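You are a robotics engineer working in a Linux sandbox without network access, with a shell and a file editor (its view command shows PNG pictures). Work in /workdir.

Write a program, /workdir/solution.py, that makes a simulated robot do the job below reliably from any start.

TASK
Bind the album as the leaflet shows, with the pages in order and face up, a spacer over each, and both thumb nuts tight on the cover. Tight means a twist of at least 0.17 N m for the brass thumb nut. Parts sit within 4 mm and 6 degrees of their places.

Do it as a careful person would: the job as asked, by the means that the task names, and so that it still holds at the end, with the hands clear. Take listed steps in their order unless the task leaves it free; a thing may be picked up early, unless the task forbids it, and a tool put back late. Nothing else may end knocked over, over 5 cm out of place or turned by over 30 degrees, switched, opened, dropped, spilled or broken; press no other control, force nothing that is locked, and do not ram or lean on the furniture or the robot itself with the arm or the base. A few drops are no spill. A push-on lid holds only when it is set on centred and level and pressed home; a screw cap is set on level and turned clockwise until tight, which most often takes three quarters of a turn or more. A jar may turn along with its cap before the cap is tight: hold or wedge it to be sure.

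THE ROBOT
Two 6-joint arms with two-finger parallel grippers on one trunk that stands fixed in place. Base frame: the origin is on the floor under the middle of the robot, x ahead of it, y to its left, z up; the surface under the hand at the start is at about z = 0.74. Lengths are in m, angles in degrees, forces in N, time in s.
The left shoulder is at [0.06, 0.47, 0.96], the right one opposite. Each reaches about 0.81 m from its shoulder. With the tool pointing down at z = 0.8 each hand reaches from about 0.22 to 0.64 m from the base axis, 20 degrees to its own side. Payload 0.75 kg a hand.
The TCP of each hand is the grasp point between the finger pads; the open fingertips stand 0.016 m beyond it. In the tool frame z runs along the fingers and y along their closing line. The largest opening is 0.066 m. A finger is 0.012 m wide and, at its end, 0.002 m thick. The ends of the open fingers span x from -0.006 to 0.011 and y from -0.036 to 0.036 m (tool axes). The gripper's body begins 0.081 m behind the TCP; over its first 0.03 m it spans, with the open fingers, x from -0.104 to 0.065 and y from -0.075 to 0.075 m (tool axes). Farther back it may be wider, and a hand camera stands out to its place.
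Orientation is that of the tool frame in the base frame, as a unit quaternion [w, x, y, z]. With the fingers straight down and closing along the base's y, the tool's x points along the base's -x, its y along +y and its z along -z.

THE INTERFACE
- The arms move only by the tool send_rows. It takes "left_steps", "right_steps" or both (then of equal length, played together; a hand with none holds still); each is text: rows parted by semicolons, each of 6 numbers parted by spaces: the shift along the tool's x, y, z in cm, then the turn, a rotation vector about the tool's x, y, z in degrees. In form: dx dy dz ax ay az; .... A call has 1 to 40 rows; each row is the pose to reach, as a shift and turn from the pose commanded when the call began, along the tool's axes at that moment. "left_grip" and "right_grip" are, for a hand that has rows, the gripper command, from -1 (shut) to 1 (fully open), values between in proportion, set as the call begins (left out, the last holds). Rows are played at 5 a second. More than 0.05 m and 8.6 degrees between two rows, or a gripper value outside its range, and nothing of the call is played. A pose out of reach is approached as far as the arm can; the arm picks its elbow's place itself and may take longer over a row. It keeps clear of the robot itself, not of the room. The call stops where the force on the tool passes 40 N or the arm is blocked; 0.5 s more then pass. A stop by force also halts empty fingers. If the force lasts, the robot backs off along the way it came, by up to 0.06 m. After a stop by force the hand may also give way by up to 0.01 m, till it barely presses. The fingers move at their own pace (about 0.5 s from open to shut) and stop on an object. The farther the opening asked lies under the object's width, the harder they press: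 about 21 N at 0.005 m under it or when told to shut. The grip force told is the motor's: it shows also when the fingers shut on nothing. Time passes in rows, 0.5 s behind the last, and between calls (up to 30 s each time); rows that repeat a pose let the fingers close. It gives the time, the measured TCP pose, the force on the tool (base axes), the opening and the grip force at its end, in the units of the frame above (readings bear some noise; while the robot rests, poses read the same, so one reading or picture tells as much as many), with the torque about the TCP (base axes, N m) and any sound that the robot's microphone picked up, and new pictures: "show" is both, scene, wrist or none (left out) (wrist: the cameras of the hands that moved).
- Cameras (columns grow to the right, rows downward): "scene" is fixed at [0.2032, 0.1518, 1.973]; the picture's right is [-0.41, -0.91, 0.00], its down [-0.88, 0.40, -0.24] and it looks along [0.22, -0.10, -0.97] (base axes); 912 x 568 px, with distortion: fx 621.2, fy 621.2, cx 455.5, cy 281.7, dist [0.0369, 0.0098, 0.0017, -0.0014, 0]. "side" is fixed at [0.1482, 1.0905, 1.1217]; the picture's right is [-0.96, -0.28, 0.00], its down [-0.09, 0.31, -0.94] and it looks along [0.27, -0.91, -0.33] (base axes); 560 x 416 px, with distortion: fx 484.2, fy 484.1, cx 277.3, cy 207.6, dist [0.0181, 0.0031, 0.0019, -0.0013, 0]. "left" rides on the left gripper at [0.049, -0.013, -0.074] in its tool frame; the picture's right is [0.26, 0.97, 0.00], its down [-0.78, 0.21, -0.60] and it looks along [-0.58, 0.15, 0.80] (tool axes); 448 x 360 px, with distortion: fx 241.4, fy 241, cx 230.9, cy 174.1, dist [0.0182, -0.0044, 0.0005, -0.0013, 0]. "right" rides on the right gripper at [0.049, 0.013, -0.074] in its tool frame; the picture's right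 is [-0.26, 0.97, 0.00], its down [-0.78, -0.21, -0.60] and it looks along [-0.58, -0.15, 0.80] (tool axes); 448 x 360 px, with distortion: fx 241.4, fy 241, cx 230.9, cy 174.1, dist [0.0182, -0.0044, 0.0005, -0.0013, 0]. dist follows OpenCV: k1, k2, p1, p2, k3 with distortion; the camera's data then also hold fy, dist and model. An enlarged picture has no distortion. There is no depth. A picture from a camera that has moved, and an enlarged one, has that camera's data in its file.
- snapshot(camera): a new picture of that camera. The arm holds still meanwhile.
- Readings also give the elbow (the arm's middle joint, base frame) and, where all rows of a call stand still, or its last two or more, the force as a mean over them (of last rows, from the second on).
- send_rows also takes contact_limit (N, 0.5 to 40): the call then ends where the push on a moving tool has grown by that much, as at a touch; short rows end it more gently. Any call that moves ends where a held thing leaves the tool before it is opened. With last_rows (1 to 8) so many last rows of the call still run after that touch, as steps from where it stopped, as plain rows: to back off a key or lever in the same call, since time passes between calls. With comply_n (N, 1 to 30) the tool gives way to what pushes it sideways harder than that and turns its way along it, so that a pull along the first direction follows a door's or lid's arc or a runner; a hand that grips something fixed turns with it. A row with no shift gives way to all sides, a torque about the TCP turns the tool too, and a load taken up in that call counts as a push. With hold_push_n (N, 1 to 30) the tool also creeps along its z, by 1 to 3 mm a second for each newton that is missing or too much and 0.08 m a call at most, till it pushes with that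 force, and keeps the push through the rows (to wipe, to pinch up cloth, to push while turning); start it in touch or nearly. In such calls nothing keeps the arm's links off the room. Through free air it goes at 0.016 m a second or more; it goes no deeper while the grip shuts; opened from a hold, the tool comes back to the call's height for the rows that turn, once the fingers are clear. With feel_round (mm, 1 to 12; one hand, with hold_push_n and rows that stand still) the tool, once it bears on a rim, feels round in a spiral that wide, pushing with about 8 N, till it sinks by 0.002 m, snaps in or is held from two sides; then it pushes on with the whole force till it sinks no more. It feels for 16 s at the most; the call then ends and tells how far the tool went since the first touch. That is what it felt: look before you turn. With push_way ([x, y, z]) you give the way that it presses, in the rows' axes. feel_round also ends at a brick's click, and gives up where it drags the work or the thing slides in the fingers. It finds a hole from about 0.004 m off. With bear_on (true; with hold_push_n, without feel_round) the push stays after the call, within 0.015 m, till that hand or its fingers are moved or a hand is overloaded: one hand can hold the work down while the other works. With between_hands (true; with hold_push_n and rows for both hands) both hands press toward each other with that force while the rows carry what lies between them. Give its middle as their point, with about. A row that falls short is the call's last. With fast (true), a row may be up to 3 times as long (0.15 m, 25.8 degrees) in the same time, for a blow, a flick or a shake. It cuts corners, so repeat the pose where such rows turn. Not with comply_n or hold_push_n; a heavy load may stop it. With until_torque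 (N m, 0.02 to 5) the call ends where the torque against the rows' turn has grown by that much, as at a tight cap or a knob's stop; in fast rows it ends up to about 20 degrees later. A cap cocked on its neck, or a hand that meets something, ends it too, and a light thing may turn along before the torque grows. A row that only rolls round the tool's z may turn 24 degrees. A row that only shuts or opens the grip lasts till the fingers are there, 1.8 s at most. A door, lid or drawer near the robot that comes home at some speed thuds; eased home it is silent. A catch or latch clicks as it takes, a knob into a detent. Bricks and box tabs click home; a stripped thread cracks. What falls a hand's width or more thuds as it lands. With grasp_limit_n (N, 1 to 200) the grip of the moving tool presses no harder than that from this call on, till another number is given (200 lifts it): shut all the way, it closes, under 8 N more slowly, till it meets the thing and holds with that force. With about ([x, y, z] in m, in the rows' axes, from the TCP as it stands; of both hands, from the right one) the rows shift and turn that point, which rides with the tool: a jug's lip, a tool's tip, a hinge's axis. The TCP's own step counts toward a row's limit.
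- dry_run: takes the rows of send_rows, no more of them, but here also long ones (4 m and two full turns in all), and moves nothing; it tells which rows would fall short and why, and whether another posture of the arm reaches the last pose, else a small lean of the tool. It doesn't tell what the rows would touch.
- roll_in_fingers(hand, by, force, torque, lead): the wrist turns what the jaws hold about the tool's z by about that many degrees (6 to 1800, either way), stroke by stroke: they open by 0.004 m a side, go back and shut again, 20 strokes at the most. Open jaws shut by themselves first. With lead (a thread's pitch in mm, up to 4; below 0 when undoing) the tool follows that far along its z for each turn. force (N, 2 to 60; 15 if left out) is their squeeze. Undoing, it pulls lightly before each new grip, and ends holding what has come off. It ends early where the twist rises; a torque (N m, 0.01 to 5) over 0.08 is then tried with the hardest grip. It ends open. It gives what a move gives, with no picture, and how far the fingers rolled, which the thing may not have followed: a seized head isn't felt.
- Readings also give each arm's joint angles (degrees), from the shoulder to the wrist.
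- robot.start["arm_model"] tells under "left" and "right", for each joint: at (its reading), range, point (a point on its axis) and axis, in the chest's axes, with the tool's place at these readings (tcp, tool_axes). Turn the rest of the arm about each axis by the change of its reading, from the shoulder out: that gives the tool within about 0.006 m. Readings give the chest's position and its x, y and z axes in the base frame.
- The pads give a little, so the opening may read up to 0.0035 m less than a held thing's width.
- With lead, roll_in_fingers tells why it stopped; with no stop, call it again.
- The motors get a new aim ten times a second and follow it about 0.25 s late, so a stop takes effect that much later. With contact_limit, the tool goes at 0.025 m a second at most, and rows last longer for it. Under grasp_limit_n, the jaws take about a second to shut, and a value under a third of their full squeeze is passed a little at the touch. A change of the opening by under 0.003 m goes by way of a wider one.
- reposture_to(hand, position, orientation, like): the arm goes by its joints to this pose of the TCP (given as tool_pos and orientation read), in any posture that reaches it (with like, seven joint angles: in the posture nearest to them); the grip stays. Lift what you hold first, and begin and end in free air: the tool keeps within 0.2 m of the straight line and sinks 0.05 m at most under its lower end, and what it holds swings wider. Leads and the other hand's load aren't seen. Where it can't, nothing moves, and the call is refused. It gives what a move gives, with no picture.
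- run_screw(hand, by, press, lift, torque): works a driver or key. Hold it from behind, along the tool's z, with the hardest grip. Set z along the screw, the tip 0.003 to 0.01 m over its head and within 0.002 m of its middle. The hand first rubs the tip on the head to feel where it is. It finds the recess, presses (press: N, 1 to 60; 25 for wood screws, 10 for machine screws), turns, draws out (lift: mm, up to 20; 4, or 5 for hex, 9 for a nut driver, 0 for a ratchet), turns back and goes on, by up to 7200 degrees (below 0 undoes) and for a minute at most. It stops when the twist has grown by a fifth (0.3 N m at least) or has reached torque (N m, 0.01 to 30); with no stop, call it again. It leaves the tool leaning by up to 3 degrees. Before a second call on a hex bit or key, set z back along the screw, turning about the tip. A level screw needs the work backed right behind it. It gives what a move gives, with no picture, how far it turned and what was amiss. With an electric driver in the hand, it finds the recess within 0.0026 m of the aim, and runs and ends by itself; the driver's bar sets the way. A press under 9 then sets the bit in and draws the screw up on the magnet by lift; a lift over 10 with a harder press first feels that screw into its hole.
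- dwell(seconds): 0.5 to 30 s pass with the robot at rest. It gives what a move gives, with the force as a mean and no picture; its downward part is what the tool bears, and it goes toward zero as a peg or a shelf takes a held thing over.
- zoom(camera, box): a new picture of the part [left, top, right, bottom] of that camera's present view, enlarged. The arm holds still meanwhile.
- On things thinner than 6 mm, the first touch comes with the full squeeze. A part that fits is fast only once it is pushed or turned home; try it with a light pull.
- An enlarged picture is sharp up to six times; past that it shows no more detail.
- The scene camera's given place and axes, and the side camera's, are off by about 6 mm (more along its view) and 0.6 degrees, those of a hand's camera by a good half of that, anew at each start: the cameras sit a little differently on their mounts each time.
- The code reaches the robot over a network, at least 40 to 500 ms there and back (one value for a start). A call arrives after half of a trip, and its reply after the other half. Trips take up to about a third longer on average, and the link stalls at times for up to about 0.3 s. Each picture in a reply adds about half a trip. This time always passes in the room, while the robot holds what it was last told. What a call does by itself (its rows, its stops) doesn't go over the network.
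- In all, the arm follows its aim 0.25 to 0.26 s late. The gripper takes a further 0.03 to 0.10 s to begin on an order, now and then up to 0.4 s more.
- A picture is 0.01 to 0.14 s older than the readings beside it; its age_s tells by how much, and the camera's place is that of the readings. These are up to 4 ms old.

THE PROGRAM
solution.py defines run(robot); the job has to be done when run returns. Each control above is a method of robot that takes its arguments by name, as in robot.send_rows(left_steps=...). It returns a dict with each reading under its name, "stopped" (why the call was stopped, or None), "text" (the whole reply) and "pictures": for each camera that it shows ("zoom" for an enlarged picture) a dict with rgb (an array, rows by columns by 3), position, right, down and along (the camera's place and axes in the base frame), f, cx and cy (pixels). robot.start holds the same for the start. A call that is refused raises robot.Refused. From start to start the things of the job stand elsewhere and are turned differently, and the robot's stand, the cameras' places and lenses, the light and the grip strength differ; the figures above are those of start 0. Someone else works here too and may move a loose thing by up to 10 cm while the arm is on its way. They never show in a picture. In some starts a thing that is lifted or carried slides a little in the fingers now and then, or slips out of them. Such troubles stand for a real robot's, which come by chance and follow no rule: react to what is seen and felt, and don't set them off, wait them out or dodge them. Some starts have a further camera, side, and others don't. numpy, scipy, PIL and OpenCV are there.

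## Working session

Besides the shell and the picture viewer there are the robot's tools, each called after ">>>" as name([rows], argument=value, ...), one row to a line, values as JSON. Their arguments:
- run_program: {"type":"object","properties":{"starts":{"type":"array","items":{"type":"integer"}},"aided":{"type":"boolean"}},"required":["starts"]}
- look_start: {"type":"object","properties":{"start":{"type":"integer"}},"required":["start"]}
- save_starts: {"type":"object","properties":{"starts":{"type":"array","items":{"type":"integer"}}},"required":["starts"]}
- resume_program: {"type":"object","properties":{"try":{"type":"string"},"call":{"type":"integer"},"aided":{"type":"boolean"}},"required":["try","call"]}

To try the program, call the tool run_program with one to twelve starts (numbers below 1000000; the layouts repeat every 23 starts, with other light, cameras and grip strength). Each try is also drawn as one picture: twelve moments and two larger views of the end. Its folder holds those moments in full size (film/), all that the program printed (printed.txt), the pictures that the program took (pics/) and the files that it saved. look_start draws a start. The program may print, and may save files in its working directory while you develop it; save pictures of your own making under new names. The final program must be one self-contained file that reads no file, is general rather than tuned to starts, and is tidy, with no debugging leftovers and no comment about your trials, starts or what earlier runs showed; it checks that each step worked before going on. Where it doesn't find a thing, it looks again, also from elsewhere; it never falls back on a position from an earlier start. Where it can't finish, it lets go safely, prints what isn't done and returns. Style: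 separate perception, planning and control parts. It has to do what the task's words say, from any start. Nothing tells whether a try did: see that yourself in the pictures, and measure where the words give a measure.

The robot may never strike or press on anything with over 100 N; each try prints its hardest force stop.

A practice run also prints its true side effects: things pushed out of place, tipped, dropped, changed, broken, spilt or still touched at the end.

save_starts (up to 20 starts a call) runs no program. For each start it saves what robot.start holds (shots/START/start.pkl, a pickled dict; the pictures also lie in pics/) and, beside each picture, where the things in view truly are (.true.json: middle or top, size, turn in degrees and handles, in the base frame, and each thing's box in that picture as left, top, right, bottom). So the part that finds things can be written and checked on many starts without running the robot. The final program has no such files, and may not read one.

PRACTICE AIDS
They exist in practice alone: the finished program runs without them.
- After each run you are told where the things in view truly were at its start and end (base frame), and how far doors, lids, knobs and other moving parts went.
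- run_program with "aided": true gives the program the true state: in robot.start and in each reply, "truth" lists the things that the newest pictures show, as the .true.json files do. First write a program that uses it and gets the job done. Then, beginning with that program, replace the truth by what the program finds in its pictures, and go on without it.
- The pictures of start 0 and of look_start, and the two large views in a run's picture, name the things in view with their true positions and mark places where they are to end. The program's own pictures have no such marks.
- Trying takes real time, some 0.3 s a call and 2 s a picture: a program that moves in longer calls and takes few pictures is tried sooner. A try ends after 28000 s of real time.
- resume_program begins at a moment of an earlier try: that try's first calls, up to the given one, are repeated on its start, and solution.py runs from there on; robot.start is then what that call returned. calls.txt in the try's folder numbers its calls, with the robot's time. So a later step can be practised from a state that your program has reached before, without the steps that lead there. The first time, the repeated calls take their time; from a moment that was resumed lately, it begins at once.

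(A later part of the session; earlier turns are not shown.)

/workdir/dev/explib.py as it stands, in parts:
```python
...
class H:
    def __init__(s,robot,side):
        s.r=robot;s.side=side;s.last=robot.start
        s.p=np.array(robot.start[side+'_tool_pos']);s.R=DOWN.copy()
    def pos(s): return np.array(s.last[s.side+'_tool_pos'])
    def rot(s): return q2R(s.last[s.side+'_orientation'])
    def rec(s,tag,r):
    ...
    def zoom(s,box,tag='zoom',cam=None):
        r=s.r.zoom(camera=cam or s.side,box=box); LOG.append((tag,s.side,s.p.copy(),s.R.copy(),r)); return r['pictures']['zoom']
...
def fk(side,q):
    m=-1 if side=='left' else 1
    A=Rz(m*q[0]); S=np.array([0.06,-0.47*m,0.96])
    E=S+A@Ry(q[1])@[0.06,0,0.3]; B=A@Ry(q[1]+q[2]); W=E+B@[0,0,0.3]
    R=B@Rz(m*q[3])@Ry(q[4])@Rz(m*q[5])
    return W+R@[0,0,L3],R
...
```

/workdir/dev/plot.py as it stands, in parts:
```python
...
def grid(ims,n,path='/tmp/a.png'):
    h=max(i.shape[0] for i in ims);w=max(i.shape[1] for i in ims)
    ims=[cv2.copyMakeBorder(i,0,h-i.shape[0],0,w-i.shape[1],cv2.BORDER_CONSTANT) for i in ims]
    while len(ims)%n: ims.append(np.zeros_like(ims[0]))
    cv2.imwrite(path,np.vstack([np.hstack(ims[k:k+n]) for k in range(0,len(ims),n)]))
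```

```bash
mkdir -p /workdir/dev/src && cd /workdir/dev/src && cat > s0_base.py <<'EOF'
"""Binds a post album with two arms.

The right arm threads every part on the posts while the left arm's camera
watches from the side. Both arms carry parts to where the right arm can work.
Poses are 4x4 matrices. A hand's pose is that of the point between its
fingertips, with the tool's axes. Lengths are in m, angles in degrees.
"""
import itertools

import cv2
import numpy as np
from scipy.ndimage import map_coordinates
from scipy.spatial.transform import Rotation

MM = 0.001
TABLE = 0.74
UP = np.array([0.0, 0.0, 1.0])


class Trouble(Exception):
    """A step did not work."""


# =============================================================================
# Geometry
# =============================================================================

def shift(x=0.0, y=0.0, z=0.0):
    pose = np.eye(4)
    pose[:3, 3] = x, y, z
    return pose


def turn(x=0.0, y=0.0, z=0.0):
    """The pose of a rotation vector."""
    pose = np.eye(4)
    pose[:3, :3] = cv2.Rodrigues(np.radians([x, y, z]))[0]
    return pose


def flat(x, y, yaw, z=TABLE):
    return shift(x, y, z) @ turn(z=yaw)


def inverse(pose):
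    return np.linalg.inv(pose)


def place_of(pose):
    return pose[:3, 3].copy()


def yaw_of(pose):
    return np.degrees(np.arctan2(pose[1, 0] - pose[0, 1], pose[0, 0] + pose[1, 1]))


def lean_of(pose):
    return np.degrees(np.arccos(min(1.0, abs(pose[2, 2]))))


def turn_of(pose):
    return Rotation.from_matrix(pose[:3, :3]).as_rotvec(degrees=True)


def carry(pose, points):
    return np.asarray(points, float) @ pose[:3, :3].T + pose[:3, 3]


def offset(start, end):
    """Shift and rotation vector, in outer axes, that take one pose to another."""
    return np.r_[place_of(end) - place_of(start), turn_of(end @ inverse(start))]


def displaced(pose, by):
    """The pose after an offset."""
    result = turn(*by[3:]) @ pose
    result[:3, 3] = pose[:3, 3] + by[:3]
    return result


def raised(pose, height):
    return shift(z=height) @ pose


def wrapped(angle, period=360.0):
    return (angle + period / 2) % period - period / 2


def length(vectors):
    return np.linalg.norm(vectors, axis=-1)


def unit(vectors):
    return vectors / np.maximum(length(vectors), 1e-12)[..., None]


DOWN = turn(y=180)


# =============================================================================
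# The arms' build
# =============================================================================

TIP = shift(0.0026, 0.0, 0.016)


class Linkage:
    """Kinematics, sag and friction of one arm."""

    UPPER, CRANK, FORE, HAND = 0.3, 0.06, 0.3, 0.2
    LOWEST = np.array([-170.0, -100.0, 26.0, -100.0, -60.0, -170.0])
    HIGHEST = np.array([170.0, 66.0, 165.0, 100.0, 121.0, 170.0])

    def __init__(self, side):
        self.mirror = -1 if side == "left" else 1
        self.shoulder = np.array([0.06, -0.47 * self.mirror, 0.96])

    def frames(self, q):
        """The frame at each joint, and the hand's."""
        m = self.mirror
        links = (shift(*self.shoulder) @ turn(z=m * q[0]), turn(y=q[1]),
                 shift(self.CRANK, 0, self.UPPER) @ turn(y=q[2]),
                 shift(z=self.FORE) @ turn(z=m * q[3]), turn(y=q[4]), turn(z=m * q[5]),
                 shift(z=self.HAND) @ TIP)
        return list(itertools.accumulate(links, np.matmul))

    def hand(self, q):
        return self.frames(q)[-1]

    def joints(self, hand):
        """Joint angles for a hand pose; too far, the elbow comes out straight."""
        wrist = carry(hand, -place_of(TIP) - self.HAND * UP) - self.shoulder
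        upper = np.hypot(self.CRANK, self.UPPER)
        crank = np.arctan2(self.CRANK, self.UPPER)
        bend = np.arccos(np.clip((wrist @ wrist - upper ** 2 - self.FORE ** 2)
                                 / (2 * upper * self.FORE), -1, 1))
        lean = (np.arctan2(np.hypot(wrist[0], wrist[1]), wrist[2]) - crank
                - np.arctan2(self.FORE * np.sin(bend), upper + self.FORE * np.cos(bend)))
        swing, lean, bend = np.degrees([np.arctan2(wrist[1], wrist[0]), lean, bend + crank])
        rest = (turn(z=swing) @ turn(y=lean + bend)).T @ hand
        roll, pitch, spin = np.degrees([np.arctan2(rest[1, 2], rest[0, 2]),
                                        np.arccos(np.clip(rest[2, 2], -1, 1)),
                                        np.arctan2(rest[2, 1], -rest[2, 0])])
        m = self.mirror
        return np.array([m * swing, lean, bend, m * roll, pitch, m * spin])

    def slack(self, hand):
        """Degrees to the nearest joint limit; below 0 the pose is out of reach."""
        q = self.joints(hand)
        return min((q - self.LOWEST).min(), (self.HIGHEST - q).min())

    def axes(self, frames):
        m = self.mirror
        return np.array([m * frames[0][:3, 2], frames[1][:3, 1], frames[2][:3, 1],
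                         m * frames[3][:3, 2], frames[4][:3, 1], m * frames[5][:3, 2]])

    def levers(self, q, point):
        """How far a point of the hand moves for a degree of each joint."""
        frames = self.frames(q)
        origins = np.array([place_of(frame) for frame in frames[:6]])
        return np.radians(np.cross(self.axes(frames), point - origins))

    def play(self, q):
        """Least and most that each joint comes to rest beyond its aim."""
        frames = self.frames(q)
        shoulder, _, elbow, wrist, _, _, hand = (place_of(frame) for frame in frames)
        fore = (wrist - elbow) + 0.5 * (hand - wrist)
        weights = [0 * UP, elbow - shoulder + 0.6 * fore, fore] + 2 * [hand - wrist] + [0 * UP]
        load = (self.axes(frames) * np.cross(weights, -UP)).sum(1)
        sag = load * [0, 3.45, 1.4, 3.3, 3.0, 0]
        friction = [0.27, 0.2, 0.3, 0.15, 0.12, 0.29] + abs(load) * [0, 1.45, 0.6, 0.5, 0.5, 0]
        return sag - friction, sag + friction
EOF
cat > s4_arm.py <<'EOF'


# =============================================================================
# Control: one arm
# =============================================================================

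class Arm:
    """Moves one hand to true poses, against sag, friction and reading errors."""

    def __init__(self, robot, side):
        self.robot, self.side = robot, side
        self.linkage = Linkage(side)
        self.reply = robot.start
        self.command = self.reading
        self.play = self.linkage.play(self.q)
        self.error = np.zeros(6)
        self.errors = []
        self.mount = (shift(*-place_of(TIP)) @ shift(0.049, 0.013 * self.linkage.mirror, -0.0736)
                      @ turn(z=90 + 14.85 * self.linkage.mirror) @ turn(x=-36.65))

    def read(self, name):
        return self.reply[f"{self.side}_{name}"]

    @property
    def reading(self):
        w, x, y, z = self.read("orientation")
        pose = shift(*self.read("tool_pos"))
        pose[:3, :3] = Rotation.from_quat([x, y, z, w]).as_matrix()
        return pose @ TIP

    @property
    def q(self):
        return self.linkage.joints(self.reading)

    @property
    def pose(self):
        """Where the hand truly is, as far as known."""
        return displaced(self.reading, self.error)

    def correct(self, pose):
        """Takes a pose that a camera measured as the truth."""
        self.error = offset(self.reading, pose)
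        self.errors.append((self.q, self.error))

    def expect_error(self, pose):
        """The reading error to expect at a pose, from the nearest postures seen."""
        if not self.errors:
            return np.zeros(6)
        postures, errors = map(np.array, zip(*self.errors))
        distance = length((postures - self.linkage.joints(pose)) * [1, 1, 1, 1, 1, 0.15])
        weight = np.linspace(1, 2, len(errors)) / (distance + 3) ** 4
        return weight @ errors / (weight.sum() + 1 / 60 ** 4)

    def send(self, commands, grip=None, **options):
        """Plays a list of commanded poses and gives the reply."""
        if grip is not None:
            options[f"{self.side}_grip"] = float(np.clip(grip / 0.033 - 1, -1, 1))
        for first in range(0, len(commands), 40):
            batch = commands[first:first + 40]
            steps = [TIP @ inverse(self.command) @ pose @ inverse(TIP) for pose in batch]
            rows = [np.r_[100 * place_of(step), turn_of(step)] for step in steps]
            text = "; ".join(" ".join(f"{value:.4f}" for value in row) for row in rows)
            self.reply = self.robot.send_rows(**{f"{self.side}_steps": text}, **options)
            self.command = batch[-1]
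            if self.reply["stopped"]:
                break
        return self.reply

    def aim_for(self, pose, start):
        """The command that brings the joints from start to rest at a true pose."""
        q = self.linkage.joints(displaced(pose, -self.error))
        least, most = self.linkage.play(q)
        way = np.clip((q - start) / 0.25, -1, 1)
        return self.linkage.hand(q - (least + most) / 2 + way * (most - least) / 2)

    def line(self, start, end, step=0.03):
        change = offset(start, end)
        rows = int(max(length(change[:3]) / step, length(change[3:]) / 8)) + 1
        return [displaced(start, change * (row + 1) / rows) for row in range(rows)]

    def arc(self, start, end, step=0.03):
        """Rows that swing about the shoulder and keep the wrist within its range."""
        centre = self.linkage.shoulder * [1, 1, 0]
        ends = []
        for pose in (start, end):
            x, y, z = place_of(pose) - centre
            ends.append(np.r_[self.linkage.joints(pose), np.hypot(x, y), np.arctan2(y, x), z])
        rows = int(length(place_of(end) - place_of(start)) / step) + 1
        while True:
            poses = [start]
            for between in np.linspace(*ends, rows + 1)[1:-1]:
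                pose = self.linkage.hand(between[:6])
                radius, bearing, z = between[6:]
                pose[:3, 3] = centre + [radius * np.cos(bearing), radius * np.sin(bearing), z]
                poses.append(pose)
            poses.append(end)
            changes = np.array([offset(a, b) for a, b in zip(poses, poses[1:])])
            excess = max(length(changes[:, :3]).max() / (1.2 * step), length(changes[:, 3:]).max() / 8)
            if excess <= 1:
                return poses[1:]
            rows = int(rows * excess) + 1

    def move(self, *poses, step=0.03, **options):
        """Goes through true poses, all near the present posture, on straight lines."""
        commands, q = [self.command], self.q
        for pose in poses:
            commands += self.line(commands[-1], self.aim_for(pose, q), step)
            q = self.linkage.joints(displaced(pose, -self.error))
        self.play = self.linkage.play(q)
        return self.send(commands[1:], **options)

    def travel(self, *poses, **options):
        """Goes through true poses that may lie far apart."""
        commands, q = [self.command], self.q
        for pose in poses:
            self.error = self.expect_error(pose)
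            commands += self.arc(commands[-1], self.aim_for(pose, q))
            q = self.linkage.joints(displaced(pose, -self.error))
        self.play = self.linkage.play(q)
        return self.send(commands[1:], **options)

    def nudge(self, by, point=None, step=0.01, **options):
        """Shifts a point of the hand finely, leaving the commanded orientation alone."""
        q, aim = self.q, self.linkage.joints(self.command)
        levers = self.linkage.levers(q, place_of(self.reading) if point is None else point)
        least, most = np.minimum(self.play[0], q - aim), np.maximum(self.play[1], q - aim)
        push = np.array(by, float)
        for _ in range(40):
            new_aim = self.linkage.joints(shift(*push) @ self.command)
            moved = np.clip(q, new_aim + least, new_aim + most) - q
            miss = by - moved @ levers
            if length(miss) < 0.03 * MM:
                break
            push += 0.8 * miss
        self.send(self.line(self.command, shift(*push) @ self.command, step), **options)
        moved, rest = self.q - q, self.q - self.linkage.joints(self.command)
        driven = (abs(moved) > 0.1) & (moved * (new_aim - aim) > 0)
        self.play = (np.where(driven & (moved > 0), rest, least), np.where(driven & (moved < 0), rest, most))
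        return self.reply

    def reposture(self, pose):
        """Goes to a pose by the joints; this also tells the commanded pose anew."""
        tool = pose @ inverse(TIP)
        x, y, z, w = Rotation.from_matrix(tool[:3, :3]).as_quat()
        self.reply = self.robot.reposture_to(hand=self.side, position=place_of(tool).tolist(),
                                             orientation=[float(v) for v in (w, x, y, z)])
        self.command = pose
        self.error = self.expect_error(pose)

    def set_grip(self, opening, rows=3, **options):
        return self.send([self.command] * rows, grip=opening, **options)
EOF
cat > ../devlog.py <<'EOF'


import pickle, traceback, time
LOG = []
def note(tag, **kw):
    LOG.append((tag, kw))
def save_log():
    pickle.dump(LOG, open('log.pkl', 'wb'))
EOF
cat > ../x1.py <<'EOF'

def tilt_for(arm, point, yaws):
    best = None
    for yaw in yaws:
        for tilt in range(-35, 26, 5):
            pose = shift(*point) @ turn(z=yaw) @ turn(y=tilt) @ DOWN
            s = min(arm.linkage.slack(pose), arm.linkage.slack(raised(pose, 0.08)))
            if s > 3:
                c = abs(tilt) + abs(arm.linkage.joints(pose)[5]) / 40
                if best is None or c < best[0]: best = (c, pose, tilt)
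    return best
def run(robot):
    arms = {s: Arm(robot, s) for s in ('left', 'right')}
    for s, m in (('left', 1), ('right', -1)):
        arms[s].reposture(shift(0.40, 0.47 * m, 1.15) @ turn(y=-80) @ DOWN)
        r = robot.zoom(camera=s, box=[110, 60, 350, 253]); note('fingers', side=s, pic=r['pictures']['zoom'], opening=arms[s].read('opening'))
        arms[s].reposture(shift(0.10, 0.80 * m, 1.0) @ turn(z=90 * m) @ DOWN)
    r = robot.snapshot(camera='scene'); note('scene', pic=r['pictures']['scene'], truth=r['truth'])
    truth = r['truth']
    for t in truth: print(t['name'], t['centre'], t['yaw'])
    for s, m in (('left', 1), ('right', -1)):
        A = arms[s]; nsp = 0
        for t in truth:
            n = t['name']; c = t['centre']
            if 'leaf' in n or (c[1] > 0) != (m > 0): continue
            if 'spacer' in n:
                nsp += 1
                if nsp > 2: continue
            P = flat(c[0], c[1], t['yaw'])
            if 'page' in n: g, yaws = [0.0175, 0, 0.003], (0, 180, 60, 120, 240, 300)
            elif 'cover' in n: g, yaws = [0.01, 0, 0.005], (0, 180)
            elif 'spacer' in n: g, yaws = [0, 0, 0.001], (90, 270)
            elif 'nut' in n: g, yaws = [0, 0, 0.001], range(0, 360, 20)
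            else: g, yaws = [-0.062, 0.032, 0.05], range(0, 360, 20)
            b = tilt_for(A, carry(P, g), [t['yaw'] + y for y in yaws])
            if b is None: print('no reach', n); continue
            up = raised(A.pose, 0.9 - A.pose[2, 3])
            A.travel(up, raised(b[1], 0.9 - b[1][2, 3]))
            for h in (0.08, 0.03):
                goal = raised(b[1], h + (0.01 if 'back' in n else 0))
                r = A.move(goal, show='wrist')
                note('look', side=s, pic=r['pictures'][s], truth=t, reading=A.reading, opening=A.read('opening'), h=h, goal=goal, q=A.q)
                print(n, 'tilt', b[2], np.round(offset(goal, A.reading) * [1e3, 1e3, 1e3, 1, 1, 1], 1), r['stopped'])
        if s == 'right':
            G = shift(0.42, -0.25, 0.86) @ turn(z=90) @ DOWN
            A.travel(raised(A.pose, 0.9 - A.pose[2, 3]), G)
            rng = np.random.default_rng(1)
            for k in range(14):
                pt = lambda: carry(A.reading, [-0.086, 0, 0])
                goal = pt() + np.r_[rng.normal(0, 1.5, 2), -rng.uniform(0, 3)] * MM; out = []
                for i in range(4):
                    A.nudge(goal - pt(), pt()); out.append(np.round((pt() - goal) * 1e3, 1))
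                print(*out)
        A.travel(raised(A.pose, 0.9 - A.pose[2, 3]), shift(0.10, 0.80 * m, 1.0) @ turn(z=90 * m) @ DOWN)
    save_log()
EOF
cd /workdir && cat dev/src/s0_base.py dev/src/s4_arm.py dev/devlog.py dev/x1.py > solution.py && python - <<'EOF'
import sys; sys.path.insert(0,'/workdir')
from solution import *
sys.path.insert(0,'/workdir/dev')
import explib
for side in('left','right'):
    L=Linkage(side);q=np.array([30,20,80,10,70,40.]);H=L.hand(q);print(L.joints(H),explib.fk(side,q)[0],place_of(H@inverse(TIP)),np.round(L.play(q),2))
    print(np.round(L.levers(q,place_of(H))[1]*1e3,2),np.round((place_of(L.hand(q+[0,.01,0,0,0,0]))-place_of(H))*1e5,2))
EOF
```

```text
[30. 20. 80. 10. 70. 40.] [0.46773639 0.19690942 0.97514241] [0.46773639 0.19690942 0.97514241] [[-0.27  0.49 -0.05 -0.29 -0.03 -0.29]
 [ 0.27  1.9   0.93  0.05  0.24  0.29]]
[-0.01  0.   -8.56] [-0.01  0.   -8.56]
[30. 20. 80. 10. 70. 40.] [ 0.46773639 -0.19690942  0.97514241] [ 0.46773639 -0.19690942  0.97514241] [[-0.27  0.49 -0.05 -0.29 -0.03 -0.29]
 [ 0.27  1.9   0.93  0.05  0.24  0.29]]
[-0.01 -0.   -8.56] [-0.01 -0.   -8.56]
```

>>> run_program(starts=[0,2,9,15,19], aided=true)

```text
start 0: the program ran to its end; ended at 164 s after 102 calls; force stops 0; side effects: none; picture: runs/013_start0/film.png
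truly, at the start (base frame, m): album back middle [0.606, 0.064, 0.777], turned -14.0 degrees; orange album page middle [0.383, 0.334, 0.745], turned -85.0 degrees; album spacer middle [0.483, -0.057, 0.744], turned -172.0 degrees; green album page middle [0.362, -0.054, 0.745], turned 100.0 degrees; album spacer middle [0.647, -0.265, 0.744], turned 130.0 degrees; purple album page middle [0.585, 0.5, 0.745], turned 74.0 degrees; album spacer middle [0.614, -0.433, 0.744], turned 30.0 degrees; yellow album page middle [0.368, 0.534, 0.745], turned -68.0 degrees; album spacer middle [0.512, -0.235, 0.744], turned 72.0 degrees; pink album page middle [0.609, 0.259, 0.745], turned -48.0 degrees; album spacer middle [0.475, -0.414, 0.744], turned -43.0 degrees; album cover middle [0.35, -0.297, 0.747], turned -90.0 degrees; brass thumb nut middle [0.446, 0.068, 0.746], turned -165.0 degrees; brass thumb nut middle [0.535, -0.153, 0.746], turned -19.0 degrees
truly, at the end (base frame, m): album back middle [0.606, 0.064, 0.777], turned -14.0 degrees; orange album page middle [0.383, 0.334, 0.745], turned -85.0 degrees; album spacer middle [0.483, -0.057, 0.744], turned -172.0 degrees; green album page middle [0.362, -0.054, 0.745], turned 100.0 degrees; album spacer middle [0.647, -0.265, 0.744], turned 130.0 degrees; purple album page middle [0.585, 0.5, 0.745], turned 74.0 degrees; album spacer middle [0.614, -0.433, 0.744], turned 30.0 degrees; yellow album page middle [0.368, 0.534, 0.745], turned -68.0 degrees; album spacer middle [0.512, -0.235, 0.744], turned 72.0 degrees; pink album page middle [0.609, 0.259, 0.745], turned -48.0 degrees; album spacer middle [0.475, -0.414, 0.744], turned -43.0 degrees; album cover middle [0.35, -0.297, 0.747], turned -90.0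 degrees; brass thumb nut middle [0.446, 0.068, 0.746], turned -165.0 degrees; brass thumb nut middle [0.535, -0.153, 0.746], turned -19.0 degrees
68, 0.534, 0.745] -68.0
album spacer [0.512, -0.235, 0.744] 72.0
pink album page [0.609, 0.259, 0.745] -48.0
album spacer [0.475, -0.414, 0.744] -43.0
album cover [0.35, -0.297, 0.747] -90.0
brass thumb nut [0.446, 0.068, 0.746] -165.0
brass thumb nut [0.535, -0.153, 0.746] -19.0
album back tilt -10 [-1.4 -0.4 -3.5  0.1  0.1 -0.2] None
album back tilt -10 [-0.7  0.8  1.1  0.  -0.1 -0.1] None
orange album page tilt 0 [0.1 0.4 0.9 0.1 0.1 0.2] None
orange album page tilt 0 [ 0.9  0.1  1.   0.1 -0.1 -0.1] None
purple album page tilt 0 [-1.1  1.4  1.1 -0.   0.1  0.3] None
purple album page tilt 0 [-0.7  1.3  0.9 -0.   0.1  0.3] None
yellow album page tilt 0 [-0.7 -1.   0.7 -0.  -0.2 -0. ] None
yellow album page tilt 0 [-0.8 -0.9  1.4  0.   0.1 -0. ] None
pink album page tilt -10 [-0.7 -0.2  0.7 -0.2 -0.1  0.1] None
pink album page tilt -10 [-0.3  1.7  1.   0.2  0.1  0. ] None
brass thumb nut tilt 0 [ 0.2 -0.8  1.3  0.   0.1 -0. ] None
brass thumb nut tilt 0 [ 0.3 -0.3  1.5  0.   0.1  0.1] None
album spacer tilt -5 [ 0.6 -1.   2.1 -0.1 -0.   0.2] None
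album spacer tilt -5 [ 0.1 -1.1  0.4 -0.1 -0.  -0.1] None
green album page tilt 0 [-1.4 -0.6  0.  -0.1  0.1  0.2] None
green album page tilt 0 [-1.1 -0.4  0.7 -0.1  0.1  0.1] None
album spacer tilt -15 [-0.  -0.4  1.  -0.  -0.2  0.1] None
album spacer tilt -15 [ 0.  -0.3 -0.6 -0.1  0.   0.1] None
album cover tilt 0 [-1.5 -0.7  0.  -0.  -0.   0.2] None
album cover tilt 0 [-0.8 -0.6  1.2 -0.1 -0.1  0.2] None
brass thumb nut tilt 0 [-1.   0.4  1.  -0.1  0.1 -0. ] None
brass thumb nut tilt 0 [-1.2  0.   0.8 -0.3  0.1 -0. ] None
[ 1.5  0.9 -0. ] [-1.5 -0.5 -0. ] [-0.3  0.2  0.1] [ 0.3 -0.2  0.2]
[-0.9 -0.7 -0.9] [-0.4  0.6 -0.1] [0.2 1.2 1. ] [ 0.2 -0.5 -0.1]
[ 0.  -1.5 -0.7] [-1.2 -0.7 -0.1] [0.2 0.6 0.9] [-0.1 -0.3 -1.3]
[ 0.7 -0.3  0.7] [ 0.3 -0.1  0.2] [-0.   0.2 -0.1] [-0.3  0.1 -0.4]
[0.3 0.1 0.1] [-1.8 -0.5 -1.6] [0.1 0.1 0.3] [ 0.5 -0.1  0.5]
[0.3 0.1 0.4] [0.3 0.  0.2] [-0.3  0.1  0.1] [ 0.1 -0.5 -0.3]
[-0.5 -0.  -0.4] [-0.5 -0.4 -0.5] [ 0.3 -0.2 -0. ] [-0.3 -0.5 -0.2]
[0.7 0.5 0.9] [0.4 0.2 0.1] [1.1 0.8 0.1] [0.6 0.5 0.2]
[0.1 0.2 0.1] [-0.1 -0.   0.2] [ 0.1 -0.3  0.1] [-0.7 -0.3 -0.1]
[0.8 0.2 1.2] [-0.4 -0.  -0.6] [ 0.3 -1.5  0.2] [0.2 0.7 0.7]
[ 0.5  0.3 -0.2] [-0.6  0.3 -0.4] [-0.7  0.3 -0.3] [-0.3  0.1  0.1]
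[0.3 1.2 1.3] [-0.3  0.7  0.2] [-0.7 -0.6 -0.4] [-0.3 -0.7 -0.4]
[ 0.3 -0.7  0.6] [ 0.8 -0.4 -0.1] [-1.   0.6 -0.2] [ 0.2  0.5 -0.1]
[1.5 0.3 1.3] [-0.4 -0.8 -1. ] [-1.3 -0.8 -0.5] [ 0.5 -0.  -0.3]

start 2: the program ran to its end; ended at 155 s after 99 calls; force stops 0; side effects: none; picture: runs/013_start2/film.png
truly, at the start (base frame, m): album back middle [0.384, 0.013, 0.777], turned -101.0 degrees; orange album page middle [0.286, 0.199, 0.745], turned -89.0 degrees; album spacer middle [0.525, -0.14, 0.744], turned 94.0 degrees; green album page middle [0.318, -0.204, 0.745], turned -76.0 degrees; album spacer middle [0.495, -0.203, 0.744], turned -97.0 degrees; purple album page middle [0.57, 0.49, 0.745], turned 119.0 degrees; album spacer middle [0.485, -0.266, 0.744], turned -80.0 degrees; yellow album page middle [0.316, 0.431, 0.745], turned -91.0 degrees; album spacer middle [0.551, -0.077, 0.744], turned -107.0 degrees; pink album page middle [0.487, 0.223, 0.745], turned -73.0 degrees; album spacer middle [0.48, -0.394, 0.744], turned -163.0 degrees; album cover middle [0.326, -0.425, 0.747], turned 58.0 degrees; brass thumb nut middle [0.509, 0.096, 0.746], turned -37.0 degrees; brass thumb nut middle [0.281, 0.043, 0.746], turned 38.0 degrees
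truly, at the end (base frame, m): album back middle [0.384, 0.013, 0.777], turned -101.0 degrees; orange album page middle [0.286, 0.199, 0.745], turned -89.0 degrees; album spacer middle [0.525, -0.14, 0.744], turned 94.0 degrees; green album page middle [0.318, -0.204, 0.745], turned -76.0 degrees; album spacer middle [0.495, -0.203, 0.744], turned -97.0 degrees; purple album page middle [0.57, 0.49, 0.745], turned 119.0 degrees; album spacer middle [0.485, -0.266, 0.744], turned -80.0 degrees; yellow album page middle [0.316, 0.431, 0.745], turned -91.0 degrees; album spacer middle [0.551, -0.077, 0.744], turned -107.0 degrees; pink album page middle [0.487, 0.223, 0.745], turned -73.0 degrees; album spacer middle [0.48, -0.394, 0.744], turned -163.0 degrees; album cover middle [0.326, -0.425, 0.747], turned 58.0 degrees; brass thumb nut middle [0.52, 0.012, 0.746], turned -38.0 degrees; brass thumb nut middle [0.281, 0.043, 0.746], turned 38.0 degrees
e [0.316, 0.431, 0.745] -91.0
album spacer [0.551, -0.077, 0.744] -107.0
pink album page [0.487, 0.223, 0.745] -73.0
album spacer [0.48, -0.394, 0.744] -163.0
album cover [0.326, -0.425, 0.747] 58.0
brass thumb nut [0.509, 0.096, 0.746] -37.0
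brass thumb nut [0.281, 0.043, 0.746] 38.0
album back tilt 0 [-0.2  1.  -0.8  0.   0.  -0.1] None
album back tilt 0 [0.2 0.2 0.4 0.2 0.2 0.1] None
orange album page tilt 0 [-0.3  0.3  0.5  0.   0.  -0.2] None
orange album page tilt 0 [-1.4  0.6  1.2 -0.1  0.  -0.2] None
purple album page tilt 0 [-1.4  0.4  1.2 -0.  -0.2 -0. ] None
purple album page tilt 0 [-1.8  0.8  1.7  0.   0.3 -0. ] None
yellow album page tilt 0 [-2.   1.2  0.1  0.1 -0.   0. ] None
yellow album page tilt 0 [-1.7  0.8  0.3  0.2  0.2 -0.1] None
pink album page tilt 0 [-0.9  0.4  0.2  0.1  0.1  0.1] None
pink album page tilt 0 [-0.9  0.3  0.9  0.1  0.1  0.1] None
brass thumb nut tilt 0 [ 0.6 -0.8 13.7 -0.8 -1.  -0.1] None
brass thumb nut tilt 0 [-1.3  0.7 -0.2  0.1  0.1 -0.1] None
brass thumb nut tilt 0 [-2.   0.5  0.9 -0.1  0.1 -0. ] None
brass thumb nut tilt 0 [-2.3  0.3  0.8 -0.   0.2 -0.1] None
album spacer tilt 0 [-0.4 -0.7  1.4 -0.   0.1  0.2] None
album spacer tilt 0 [-0.3 -0.8  1.2 -0.1  0.2 -0.1] None
green album page tilt 0 [-0.5 -1.5 -0.9 -0.   0.   0. ] None
green album page tilt 0 [ 0.5 -1.1 -0.7  0.  -0.1 -0.2] None
album spacer tilt 0 [ 1.1 -1.   0.9  0.   0.2 -0.5] None
album spacer tilt 0 [ 0.2 -1.7  0.7  0.   0.1  0. ] None
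album cover tilt 0 [-0.8 -0.1 -0.   0.1 -0.1  0.2] None
album cover tilt 0 [-2.4 -0.4 -1.  -0.1  0.1  0.1] None
[ 0.6 -0.3  0.3] [ 0.6 -0.3  0.3] [-0.4 -0.3 -0.4] [0.  0.4 0.5]
[-1.1 -0.9 -0.7] [-1.1 -0.1 -0.4] [0.8 0.3 1. ] [1.1 0.4 1. ]
[0.1 0.7 1. ] [-0.9  0.3 -0.9] [ 0.3  0.2 -0.5] [ 0.3 -0.   0.4]
[0.2 0.1 0.1] [ 0.  -0.2 -0.1] [-0.9 -0.6 -0.1] [0.2 0.2 0. ]
[-0.5  0.8 -0.3] [-0.2 -0.2 -0.2] [-0.  -0.2  0. ] [0.9 0.1 0.7]
[-0.6  0.2 -0.3] [ 0.1 -0.9 -0.2] [ 0.3  0.4 -0.3] [-0.1  0.6  0.1]
[1.6 0.3 1. ] [-0.9 -0.3 -0.7] [-0.4 -0.4 -0.5] [ 0.1 -0.8  0.2]
[0.4 1.2 1. ] [ 0.4 -0.3 -0.6] [-0.4 -0.8 -0. ] [ 0.4  0.7 -0.2]
[-0.2  0.1  0.1] [-0.1 -0.2  0.2] [ 0.3 -0.   0.3] [-0.4 -0.6 -0.6]
[0.1 0.1 0.1] [-0.   0.1 -0. ] [-0.   0.2  0.1] [ 0.4 -0.2  0.5]
[-0.1  0.3  0.5] [ 1.2  0.5 -0. ] [ 0.4 -0.5 -0. ] [ 0.  -0.  -0.2]
[-0.9  0.3  0.3] [-0.7  0.6 -0.6] [ 0.7 -0.3  0.3] [-0.  -1.4 -0.7]
[0.4 0.4 0.3] [ 0.1 -0.3 -0.1] [-0.2  0.1  0.7] [ 0.2 -0.4 -0.3]
[-0.1 -0.6 -0.5] [-0.6  0.9 -0.6] [0.2 0.5 0.6] [ 0.2 -0.6  0.1]

start 9: the program ran to its end; ended at 154 s after 98 calls; force stops 0; side effects: none; picture: runs/013_start9/film.png
truly, at the start (base frame, m): album back middle [0.535, 0.029, 0.777], turned 7.0 degrees; orange album page middle [0.399, 0.228, 0.745], turned -89.0 degrees; album spacer middle [0.683, -0.123, 0.744], turned 139.0 degrees; green album page middle [0.406, -0.178, 0.745], turned -179.0 degrees; album spacer middle [0.631, -0.476, 0.744], turned 133.0 degrees; purple album page middle [0.602, 0.459, 0.745], turned -134.0 degrees; album spacer middle [0.685, -0.205, 0.744], turned -92.0 degrees; yellow album page middle [0.417, 0.422, 0.745], turned -102.0 degrees; album spacer middle [0.604, -0.273, 0.744], turned -111.0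 degrees; pink album page middle [0.609, 0.244, 0.745], turned -115.0 degrees; album spacer middle [0.743, -0.384, 0.744], turned -110.0 degrees; album cover middle [0.403, -0.358, 0.747], turned -91.0 degrees; brass thumb nut middle [0.359, -0.049, 0.746], turned 4.0 degrees; brass thumb nut middle [0.38, 0.018, 0.746], turned 130.0 degrees
truly, at the end (base frame, m): album back middle [0.535, 0.029, 0.777], turned 7.0 degrees; orange album page middle [0.399, 0.228, 0.745], turned -89.0 degrees; album spacer middle [0.683, -0.123, 0.744], turned 139.0 degrees; green album page middle [0.406, -0.178, 0.745], turned -179.0 degrees; album spacer middle [0.631, -0.476, 0.744], turned 133.0 degrees; purple album page middle [0.602, 0.459, 0.745], turned -134.0 degrees; album spacer middle [0.685, -0.205, 0.744], turned -92.0 degrees; yellow album page middle [0.417, 0.422, 0.745], turned -102.0 degrees; album spacer middle [0.604, -0.273, 0.744], turned -111.0 degrees; pink album page middle [0.609, 0.244, 0.745], turned -115.0 degrees; album spacer middle [0.743, -0.384, 0.744], turned -110.0 degrees; album cover middle [0.4, -0.413, 0.747], turned -91.0 degrees; brass thumb nut middle [0.359, -0.049, 0.746], turned 4.0 degrees; brass thumb nut middle [0.38, 0.018, 0.746], turned 130.0 degrees
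602, 0.459, 0.745] -134.0
album spacer [0.685, -0.205, 0.744] -92.0
yellow album page [0.417, 0.422, 0.745] -102.0
album spacer [0.604, -0.273, 0.744] -111.0
pink album page [0.609, 0.244, 0.745] -115.0
album spacer [0.743, -0.384, 0.744] -110.0
album cover [0.403, -0.358, 0.747] -91.0
brass thumb nut [0.359, -0.049, 0.746] 4.0
brass thumb nut [0.38, 0.018, 0.746] 130.0
album back tilt 0 [ 1.6  0.8  0.6  0.  -0.1 -0. ] None
album back tilt 0 [-0.4 -0.4  6.5 -0.3 -0.3  0.2] None
orange album page tilt 0 [-1.5 -0.5  1.3  0.   0.  -0.3] None
orange album page tilt 0 [-1.  -0.3  0.3  0.1  0.1 -0.2] None
purple album page tilt 0 [-0.4  0.2  1.7  0.   0.1 -0. ] None
purple album page tilt 0 [-1.1 -0.1  1.8 -0.1  0.1 -0.1] None
yellow album page tilt 0 [-2.   0.5 -0.5 -0.2 -0.1 -0.2] None
yellow album page tilt 0 [-2.1 -0.   0.7 -0.2 -0.1 -0.2] None
pink album page tilt -5 [ 0.3 -1.2  2.3 -0.1 -0.4 -0.1] None
pink album page tilt -5 [-0.1 -1.  -0.2  0.  -0.2  0. ] None
brass thumb nut tilt 0 [-1.   0.7 -0.4  0.1 -0.   0.2] None
brass thumb nut tilt 0 [-1.5  0.9  0.8  0.1 -0.  -0.2] None
no reach album spacer
green album page tilt 0 [-0.1  0.4  0.8 -0.1  0.1  0.1] None
green album page tilt 0 [-0.5  0.5  2.2 -0.1  0.2  0. ] None
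album spacer tilt 0 [-1.1 -1.6  1.7 -0.2 -0.2 -0.1] None
album spacer tilt 0 [-0.1 -1.6  2.4 -0.2 -0.2 -0.1] None
album cover tilt 0 [ 1.6 -0.3  2.1  0.1 -0.1  0.1] None
album cover tilt 0 [ 0.6 -0.3  1.5  0.1 -0.2  0.1] None
brass thumb nut tilt 0 [-0.4 -0.4 -1.2  0.1 -0.1  0.1] None
brass thumb nut tilt 0 [-0.2  1.   0.8 -0.   0.   0.1] None
[ 0.3 -0.6  1. ] [ 0.1 -0.3 -0.2] [-1.3 -1.  -0.6] [ 0.1  0.2 -0.3]
[-0.5  0.2  0.4] [-0.6  0.3  0.2] [-0.3 -0.3  0.2] [ 0.5 -0.2 -0.5]
[1.6 0.4 1.3] [-0.8  0.6 -0.5] [-0.7 -0.1  0.1] [0.1 0.  0.5]
[ 0.2 -0.6  0.4] [-0.8 -1.2 -0.8] [ 0.9  0.6 -0.5] [0.1 0.3 0.6]
[1.1 0.3 1. ] [-0.7  0.  -0.9] [-0.3  0.  -0. ] [ 0.3 -0.2 -0.7]
[-0.7 -0.5 -1.1] [-0.7 -0.7 -0.3] [0.3 1.1 0.2] [-0.2  0.8  0.4]
[ 0.4 -0.3 -0.2] [-0.1  0.3  0.3] [0.7 0.1 0.9] [ 0.1 -0.8 -0.4]
[-0.3  0.8  0.4] [-0.6 -0.8 -0.8] [-0.2  0.1  0.3] [ 0.1  0.4 -0.1]
[2.1 0.8 0.9] [-1.4 -1.4  0.4] [-0.1 -0.2  0.6] [-0.1 -0.   0.5]
[-0.4 -0.5 -0.5] [-0.8 -0.4 -1.1] [-0.   0.3 -0.5] [0.3 0.7 0.7]
[-1.1 -0.1 -0.4] [ 0.1 -0.1 -0.1] [ 0.4 -0.1 -0. ] [0.2 0.  0.5]
[0.5 0.7 0.8] [0.5 0.8 0.7] [-0.2  0.1 -0.5] [-0.5 -0.7 -1. ]
[ 0.2 -0.2 -0.1] [-0.5 -0.1 -0.6] [ 0.9 -0.5 -1. ] [ 0.6 -1.1  0.5]
[-1.  -0.3 -0.7] [-1.4 -0.5 -0.3] [0.7 0.4 1. ] [0.6 0.4 0.6]

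start 15: the program ran to its end; ended at 131 s after 94 calls; force stops 0; side effects: none; picture: runs/013_start15/film.png
truly, at the start (base frame, m): album back middle [0.49, 0.082, 0.777], turned -85.0 degrees; orange album page middle [0.429, 0.304, 0.745], turned 87.0 degrees; album spacer middle [0.625, 0.069, 0.744], turned 160.0 degrees; green album page middle [0.356, -0.095, 0.745], turned 164.0 degrees; album spacer middle [0.518, -0.127, 0.744], turned -61.0 degrees; purple album page middle [0.59, 0.532, 0.745], turned -102.0 degrees; album spacer middle [0.632, -0.141, 0.744], turned 32.0 degrees; yellow album page middle [0.363, 0.503, 0.745], turned -84.0 degrees; album spacer middle [0.564, -0.359, 0.744], turned -89.0 degrees; pink album page middle [0.599, 0.328, 0.745], turned -176.0 degrees; album spacer middle [0.552, -0.292, 0.744], turned -76.0 degrees; album cover middle [0.366, -0.32, 0.747], turned -77.0 degrees; brass thumb nut middle [0.595, -0.027, 0.746], turned -153.0 degrees; brass thumb nut middle [0.619, 0.191, 0.746], turned -113.0 degrees
truly, at the end (base frame, m): album back middle [0.49, 0.082, 0.777], turned -85.0 degrees; orange album page middle [0.429, 0.304, 0.745], turned 87.0 degrees; album spacer middle [0.625, 0.069, 0.744], turned 160.0 degrees; green album page middle [0.356, -0.095, 0.745], turned 164.0 degrees; album spacer middle [0.518, -0.127, 0.744], turned -61.0 degrees; purple album page middle [0.59, 0.532, 0.745], turned -102.0 degrees; album spacer middle [0.632, -0.141, 0.744], turned 32.0 degrees; yellow album page middle [0.363, 0.503, 0.745], turned -84.0 degrees; album spacer middle [0.564, -0.359, 0.744], turned -89.0 degrees; pink album page middle [0.599, 0.328, 0.745], turned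 -176.0 degrees; album spacer middle [0.552, -0.292, 0.744], turned -76.0 degrees; album cover middle [0.366, -0.32, 0.747], turned -77.0 degrees; brass thumb nut middle [0.595, -0.027, 0.746], turned -153.0 degrees; brass thumb nut middle [0.619, 0.191, 0.746], turned -113.0 degrees
, 0.745] 164.0
album spacer [0.518, -0.127, 0.744] -61.0
purple album page [0.59, 0.532, 0.745] -102.0
album spacer [0.632, -0.141, 0.744] 32.0
yellow album page [0.363, 0.503, 0.745] -84.0
album spacer [0.564, -0.359, 0.744] -89.0
pink album page [0.599, 0.328, 0.745] -176.0
album spacer [0.552, -0.292, 0.744] -76.0
album cover [0.366, -0.32, 0.747] -77.0
brass thumb nut [0.595, -0.027, 0.746] -153.0
brass thumb nut [0.619, 0.191, 0.746] -113.0
album back tilt 0 [-1.2 -1.3  0.8 -0.1 -0.2 -0.2] None
album back tilt 0 [-0.8 -0.7  0.9 -0.1 -0.2 -0.2] None
orange album page tilt 0 [-0.7 -0.   1.3  0.1 -0.   0. ] None
orange album page tilt 0 [-0.8 -0.   0.7  0.1 -0.   0. ] None
no reach album spacer
purple album page tilt 0 [-0.5  0.8  1.1  0.1  0.1  0.3] None
purple album page tilt 0 [-0.6  0.7  1.   0.1  0.1  0.3] None
yellow album page tilt 0 [-1.7 -0.6  0.3  0.   0.  -0.2] None
yellow album page tilt 0 [-1.3 -1.  -0.5 -0.  -0.1 -0.1] None
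pink album page tilt 0 [-0.8 -1.3  1.4  0.  -0.1 -0.1] None
pink album page tilt 0 [-0.4 -1.2  1.8  0.1  0.  -0.1] None
brass thumb nut tilt -15 [-0.7 -2.4  1.  -0.  -0.2 -0.4] None
brass thumb nut tilt -15 [-0.4 -1.7  1.2 -0.  -0.2 -0.1] None
green album page tilt 0 [-1.6 -0.7  1.3 -0.1  0.1  0.2] None
green album page tilt 0 [-0.9 -0.5  1.1 -0.1  0.1  0. ] None
album spacer tilt 0 [-0.4 -2.3 -2.7 -0.2  0.2 -0.2] None
album spacer tilt 0 [ 0.2 -1.   0.8 -0.1 -0.  -0.2] None
no reach album spacer
album cover tilt 0 [ 1.  -1.1  0.1 -0.3 -0.  -0.3] None
album cover tilt 0 [-0.5 -0.7  0.5 -0.  -0.   0.1] None
no reach brass thumb nut
[ 1.5 -0.2 -0.5] [-0.9 -0.3 -0.2] [0.1 0.3 0.4] [-0.9 -0.3 -1.3]
[0.9 0.6 1.1] [-0.8 -0.3 -0.5] [ 0.6  0.8 -0.7] [-0.3 -0.5 -0.6]
[-0.1 -0.4  0. ] [0.2 0.7 0.7] [0.1 0.7 0.3] [-0.2 -0.9 -0.1]
[ 0.2  0.1 -0. ] [-0.1 -0.2 -0.7] [ 0.5  0.1 -0.2] [-0.3  0.7 -0. ]
[ 0.2 -0.3 -0.2] [-0.2 -0.5 -0.3] [-0.2  0.2 -0.2] [0.2 0.4 0.6]
[ 0.1 -0.3 -0.3] [ 0.4 -0.2  0. ] [-0.1  0.7 -0.2] [-0.3 -0.2 -0.3]
[ 1.  0. -0.] [-0.3  0.2  0.4] [0.6 0.1 0.9] [-0.4 -0.8 -1. ]
[-0.5  0.6  0.2] [-0.7 -0.2 -0.6] [ 0.3 -0.3 -0. ] [-0.2 -0.6  0.1]
[1.3 0.3 0.5] [-0.  -1.  -0.2] [0.4 0.9 0.7] [-0.2  0.4 -0.3]
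[0.7 0.5 0.9] [-0.5  0.  -0.4] [ 0.2 -0.3 -0.6] [0.7 0.7 0.4]
[-0.5 -0.4 -0. ] [-0.1 -0.   0.1] [0.1 0.4 0.1] [-0.2  0.1 -1.1]
[-1.7 -0.1 -1.1] [ 0.4 -0.  -0.1] [ 0.3 -0.2 -0.2] [ 0.2  0.1 -0.1]
[0.4 0.5 1. ] [-0.5  0.1 -0.3] [-0.1 -0.9 -0.8] [ 0.3 -0.7 -0.5]
[-0.3  1.   0.1] [0.4 0.2 0.5] [0.4 0.  0.4] [-0.1 -0.3 -0.4]

start 19: the program ran to its end; ended at 154 s after 102 calls; force stops 0; side effects: none; picture: runs/013_start19/film.png
truly, at the start (base frame, m): album back middle [0.512, 0.068, 0.777], turned 79.0 degrees; orange album page middle [0.296, 0.256, 0.745], turned -86.0 degrees; album spacer middle [0.503, -0.076, 0.744], turned -96.0 degrees; green album page middle [0.309, -0.167, 0.745], turned -89.0 degrees; album spacer middle [0.461, -0.14, 0.744], turned -102.0 degrees; purple album page middle [0.559, 0.51, 0.745], turned -102.0 degrees; album spacer middle [0.591, -0.385, 0.744], turned 110.0 degrees; yellow album page middle [0.306, 0.554, 0.745], turned 74.0 degrees; album spacer middle [0.486, -0.26, 0.744], turned -93.0 degrees; pink album page middle [0.508, 0.284, 0.745], turned -94.0 degrees; album spacer middle [0.472, -0.322, 0.744], turned -90.0 degrees; album cover middle [0.325, -0.357, 0.747], turned -76.0 degrees; brass thumb nut middle [0.385, 0.025, 0.746], turned -127.0 degrees; brass thumb nut middle [0.414, -0.045, 0.746], turned 177.0 degrees
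truly, at the end (base frame, m): album back middle [0.512, 0.068, 0.777], turned 79.0 degrees; orange album page middle [0.296, 0.256, 0.745], turned -86.0 degrees; album spacer middle [0.503, -0.076, 0.744], turned -96.0 degrees; green album page middle [0.309, -0.167, 0.745], turned -89.0 degrees; album spacer middle [0.461, -0.14, 0.744], turned -102.0 degrees; purple album page middle [0.559, 0.51, 0.745], turned -102.0 degrees; album spacer middle [0.591, -0.385, 0.744], turned 110.0 degrees; yellow album page middle [0.306, 0.554, 0.745], turned 74.0 degrees; album spacer middle [0.486, -0.26, 0.744], turned -93.0 degrees; pink album page middle [0.508, 0.284, 0.745], turned -94.0 degrees; album spacer middle [0.472, -0.322, 0.744], turned -90.0 degrees; album cover middle [0.325, -0.357, 0.747], turned -76.0 degrees; brass thumb nut middle [0.385, 0.025, 0.746], turned -127.0 degrees; brass thumb nut middle [0.414, -0.045, 0.746], turned 177.0 degrees
4, 0.745] 74.0
album spacer [0.486, -0.26, 0.744] -93.0
pink album page [0.508, 0.284, 0.745] -94.0
album spacer [0.472, -0.322, 0.744] -90.0
album cover [0.325, -0.357, 0.747] -76.0
brass thumb nut [0.385, 0.025, 0.746] -127.0
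brass thumb nut [0.414, -0.045, 0.746] 177.0
album back tilt -10 [-0.3 -0.3 -1.2  0.2  0.3 -0.2] None
album back tilt -10 [-0.1  0.4  0.9 -0.1 -0.1 -0.1] None
orange album page tilt 0 [-2.2  0.7  0.7 -0.2  0.1 -0. ] None
orange album page tilt 0 [-2.   0.3  0.2  0.1  0.2 -0. ] None
purple album page tilt 0 [-1.1  1.5 -0.2  0.1 -0.2  0.1] None
purple album page tilt 0 [-0.5  1.4  0.6  0.1 -0.1 -0.1] None
yellow album page tilt 0 [-1.5  0.3 -0.2 -0.1  0.1  0. ] None
yellow album page tilt 0 [-0.9  0.3  0.8 -0.1  0.1  0. ] None
pink album page tilt 0 [-1.1  0.1  0.6  0.2  0.2 -0.2] None
pink album page tilt 0 [-1.8  0.   1.   0.1  0.2 -0.1] None
brass thumb nut tilt 0 [-1.8 -0.8  0.5 -0.2 -0.3 -0.3] None
brass thumb nut tilt 0 [-2.2 -0.   0.1 -0.  -0.1 -0.3] None
album spacer tilt 5 [-0.6 -0.6 -2.7 -0.4  0.2  0.2] None
album spacer tilt 5 [-1.1 -0.5  1.3 -0.1  0.1  0. ] None
green album page tilt 0 [-1.3 -0.3 -0.1  0.  -0.1 -0.1] None
green album page tilt 0 [-1.3 -0.4  0.1  0.  -0.1 -0.1] None
album spacer tilt 0 [-0.6 -1.   0.7  0.1 -0.2 -0.3] None
album spacer tilt 0 [-0.9 -1.2  1.2 -0.  -0.1 -0.1] None
album cover tilt 0 [-1.3 -0.3 -0.3  0.1 -0.1  0.4] None
album cover tilt 0 [-2.2 -0.4  1.   0.1  0.3  0.2] None
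brass thumb nut tilt 0 [-1.9  0.5  0.7 -0.1 -0.1  0.2] None
brass thumb nut tilt 0 [-1.5  0.2  1.3 -0.1 -0.1  0.1] None
[-0.9 -0.4  0.3] [-0.6 -0.3  0. ] [-0.2 -0.2 -0.4] [ 0.2 -0.  -0.1]
[0.5 0.1 0.2] [-0.4  0.2 -0.1] [-0.2 -0.1 -0.1] [ 0.  -0.1  0.2]
[ 0.1 -0.8 -0.1] [-0.3 -0.1 -0.3] [-0.4  0.2  0. ] [ 0.3 -0.   0.8]
[-0.2  0.   0.2] [ 0.4 -0.2  0.1] [-0.3 -0.  -0.6] [-0.1  0.1  0.4]
[0.4 0.3 0.6] [0.1 0.5 0.1] [-0.4  0.1 -0.1] [ 0.1 -0.1 -0.3]
[1.3 0.5 1.2] [-0.2 -0.3 -0.2] [-0.   0.1 -0.8] [-1.  -0.5 -0.9]
[0.9 0.4 0.5] [-1.2 -0.2 -0.1] [0.2 0.  1. ] [-0.5 -0.1 -1.1]
[-0.3 -0.6 -0.4] [0.8 0.1 0.4] [-0.6  0.7 -0.1] [ 0.7  0.9 -0.1]
[ 0.9 -0.2  0.2] [-0.1 -0.7  0.1] [-0.3  0.1  0.1] [-0.6 -0.3 -1.8]
[-0.1  0.2 -0.4] [-0.4  0.1 -1.2] [0.2 0.2 0.4] [0.9 0.3 0.3]
[-1.2  0.1 -0.4] [-0.3 -0.3 -0.1] [0.7 0.3 0.2] [0.4 0.1 0.1]
[-0.3 -0.5  0.1] [ 0.5 -0.2 -0. ] [-0.   0.8  0.3] [ 0.5 -0.2  0.5]
[ 0.2 -1.4 -0.2] [ 0.1 -0.7  0.7] [-0.7  0.3 -0.4] [-0.6  0.3 -0.5]
[ 0.3 -0.5  0.1] [-0.1  0.  -0.5] [-0.   0.1 -0.3] [ 0.4  0.1 -0.1]
```

```bash
cd /workdir/dev && cat > a17.py <<'EOF'
import pickle,numpy as np,cv2
from plot import *
L=pickle.load(open('../runs/013_start0/log.pkl','rb'))
ims=[kw['pic']['rgb'][...,::-1].copy() for t,kw in L if t=='look']
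grid(ims[:20],4)
EOF
python a17.py
```

```text
(no output)
```

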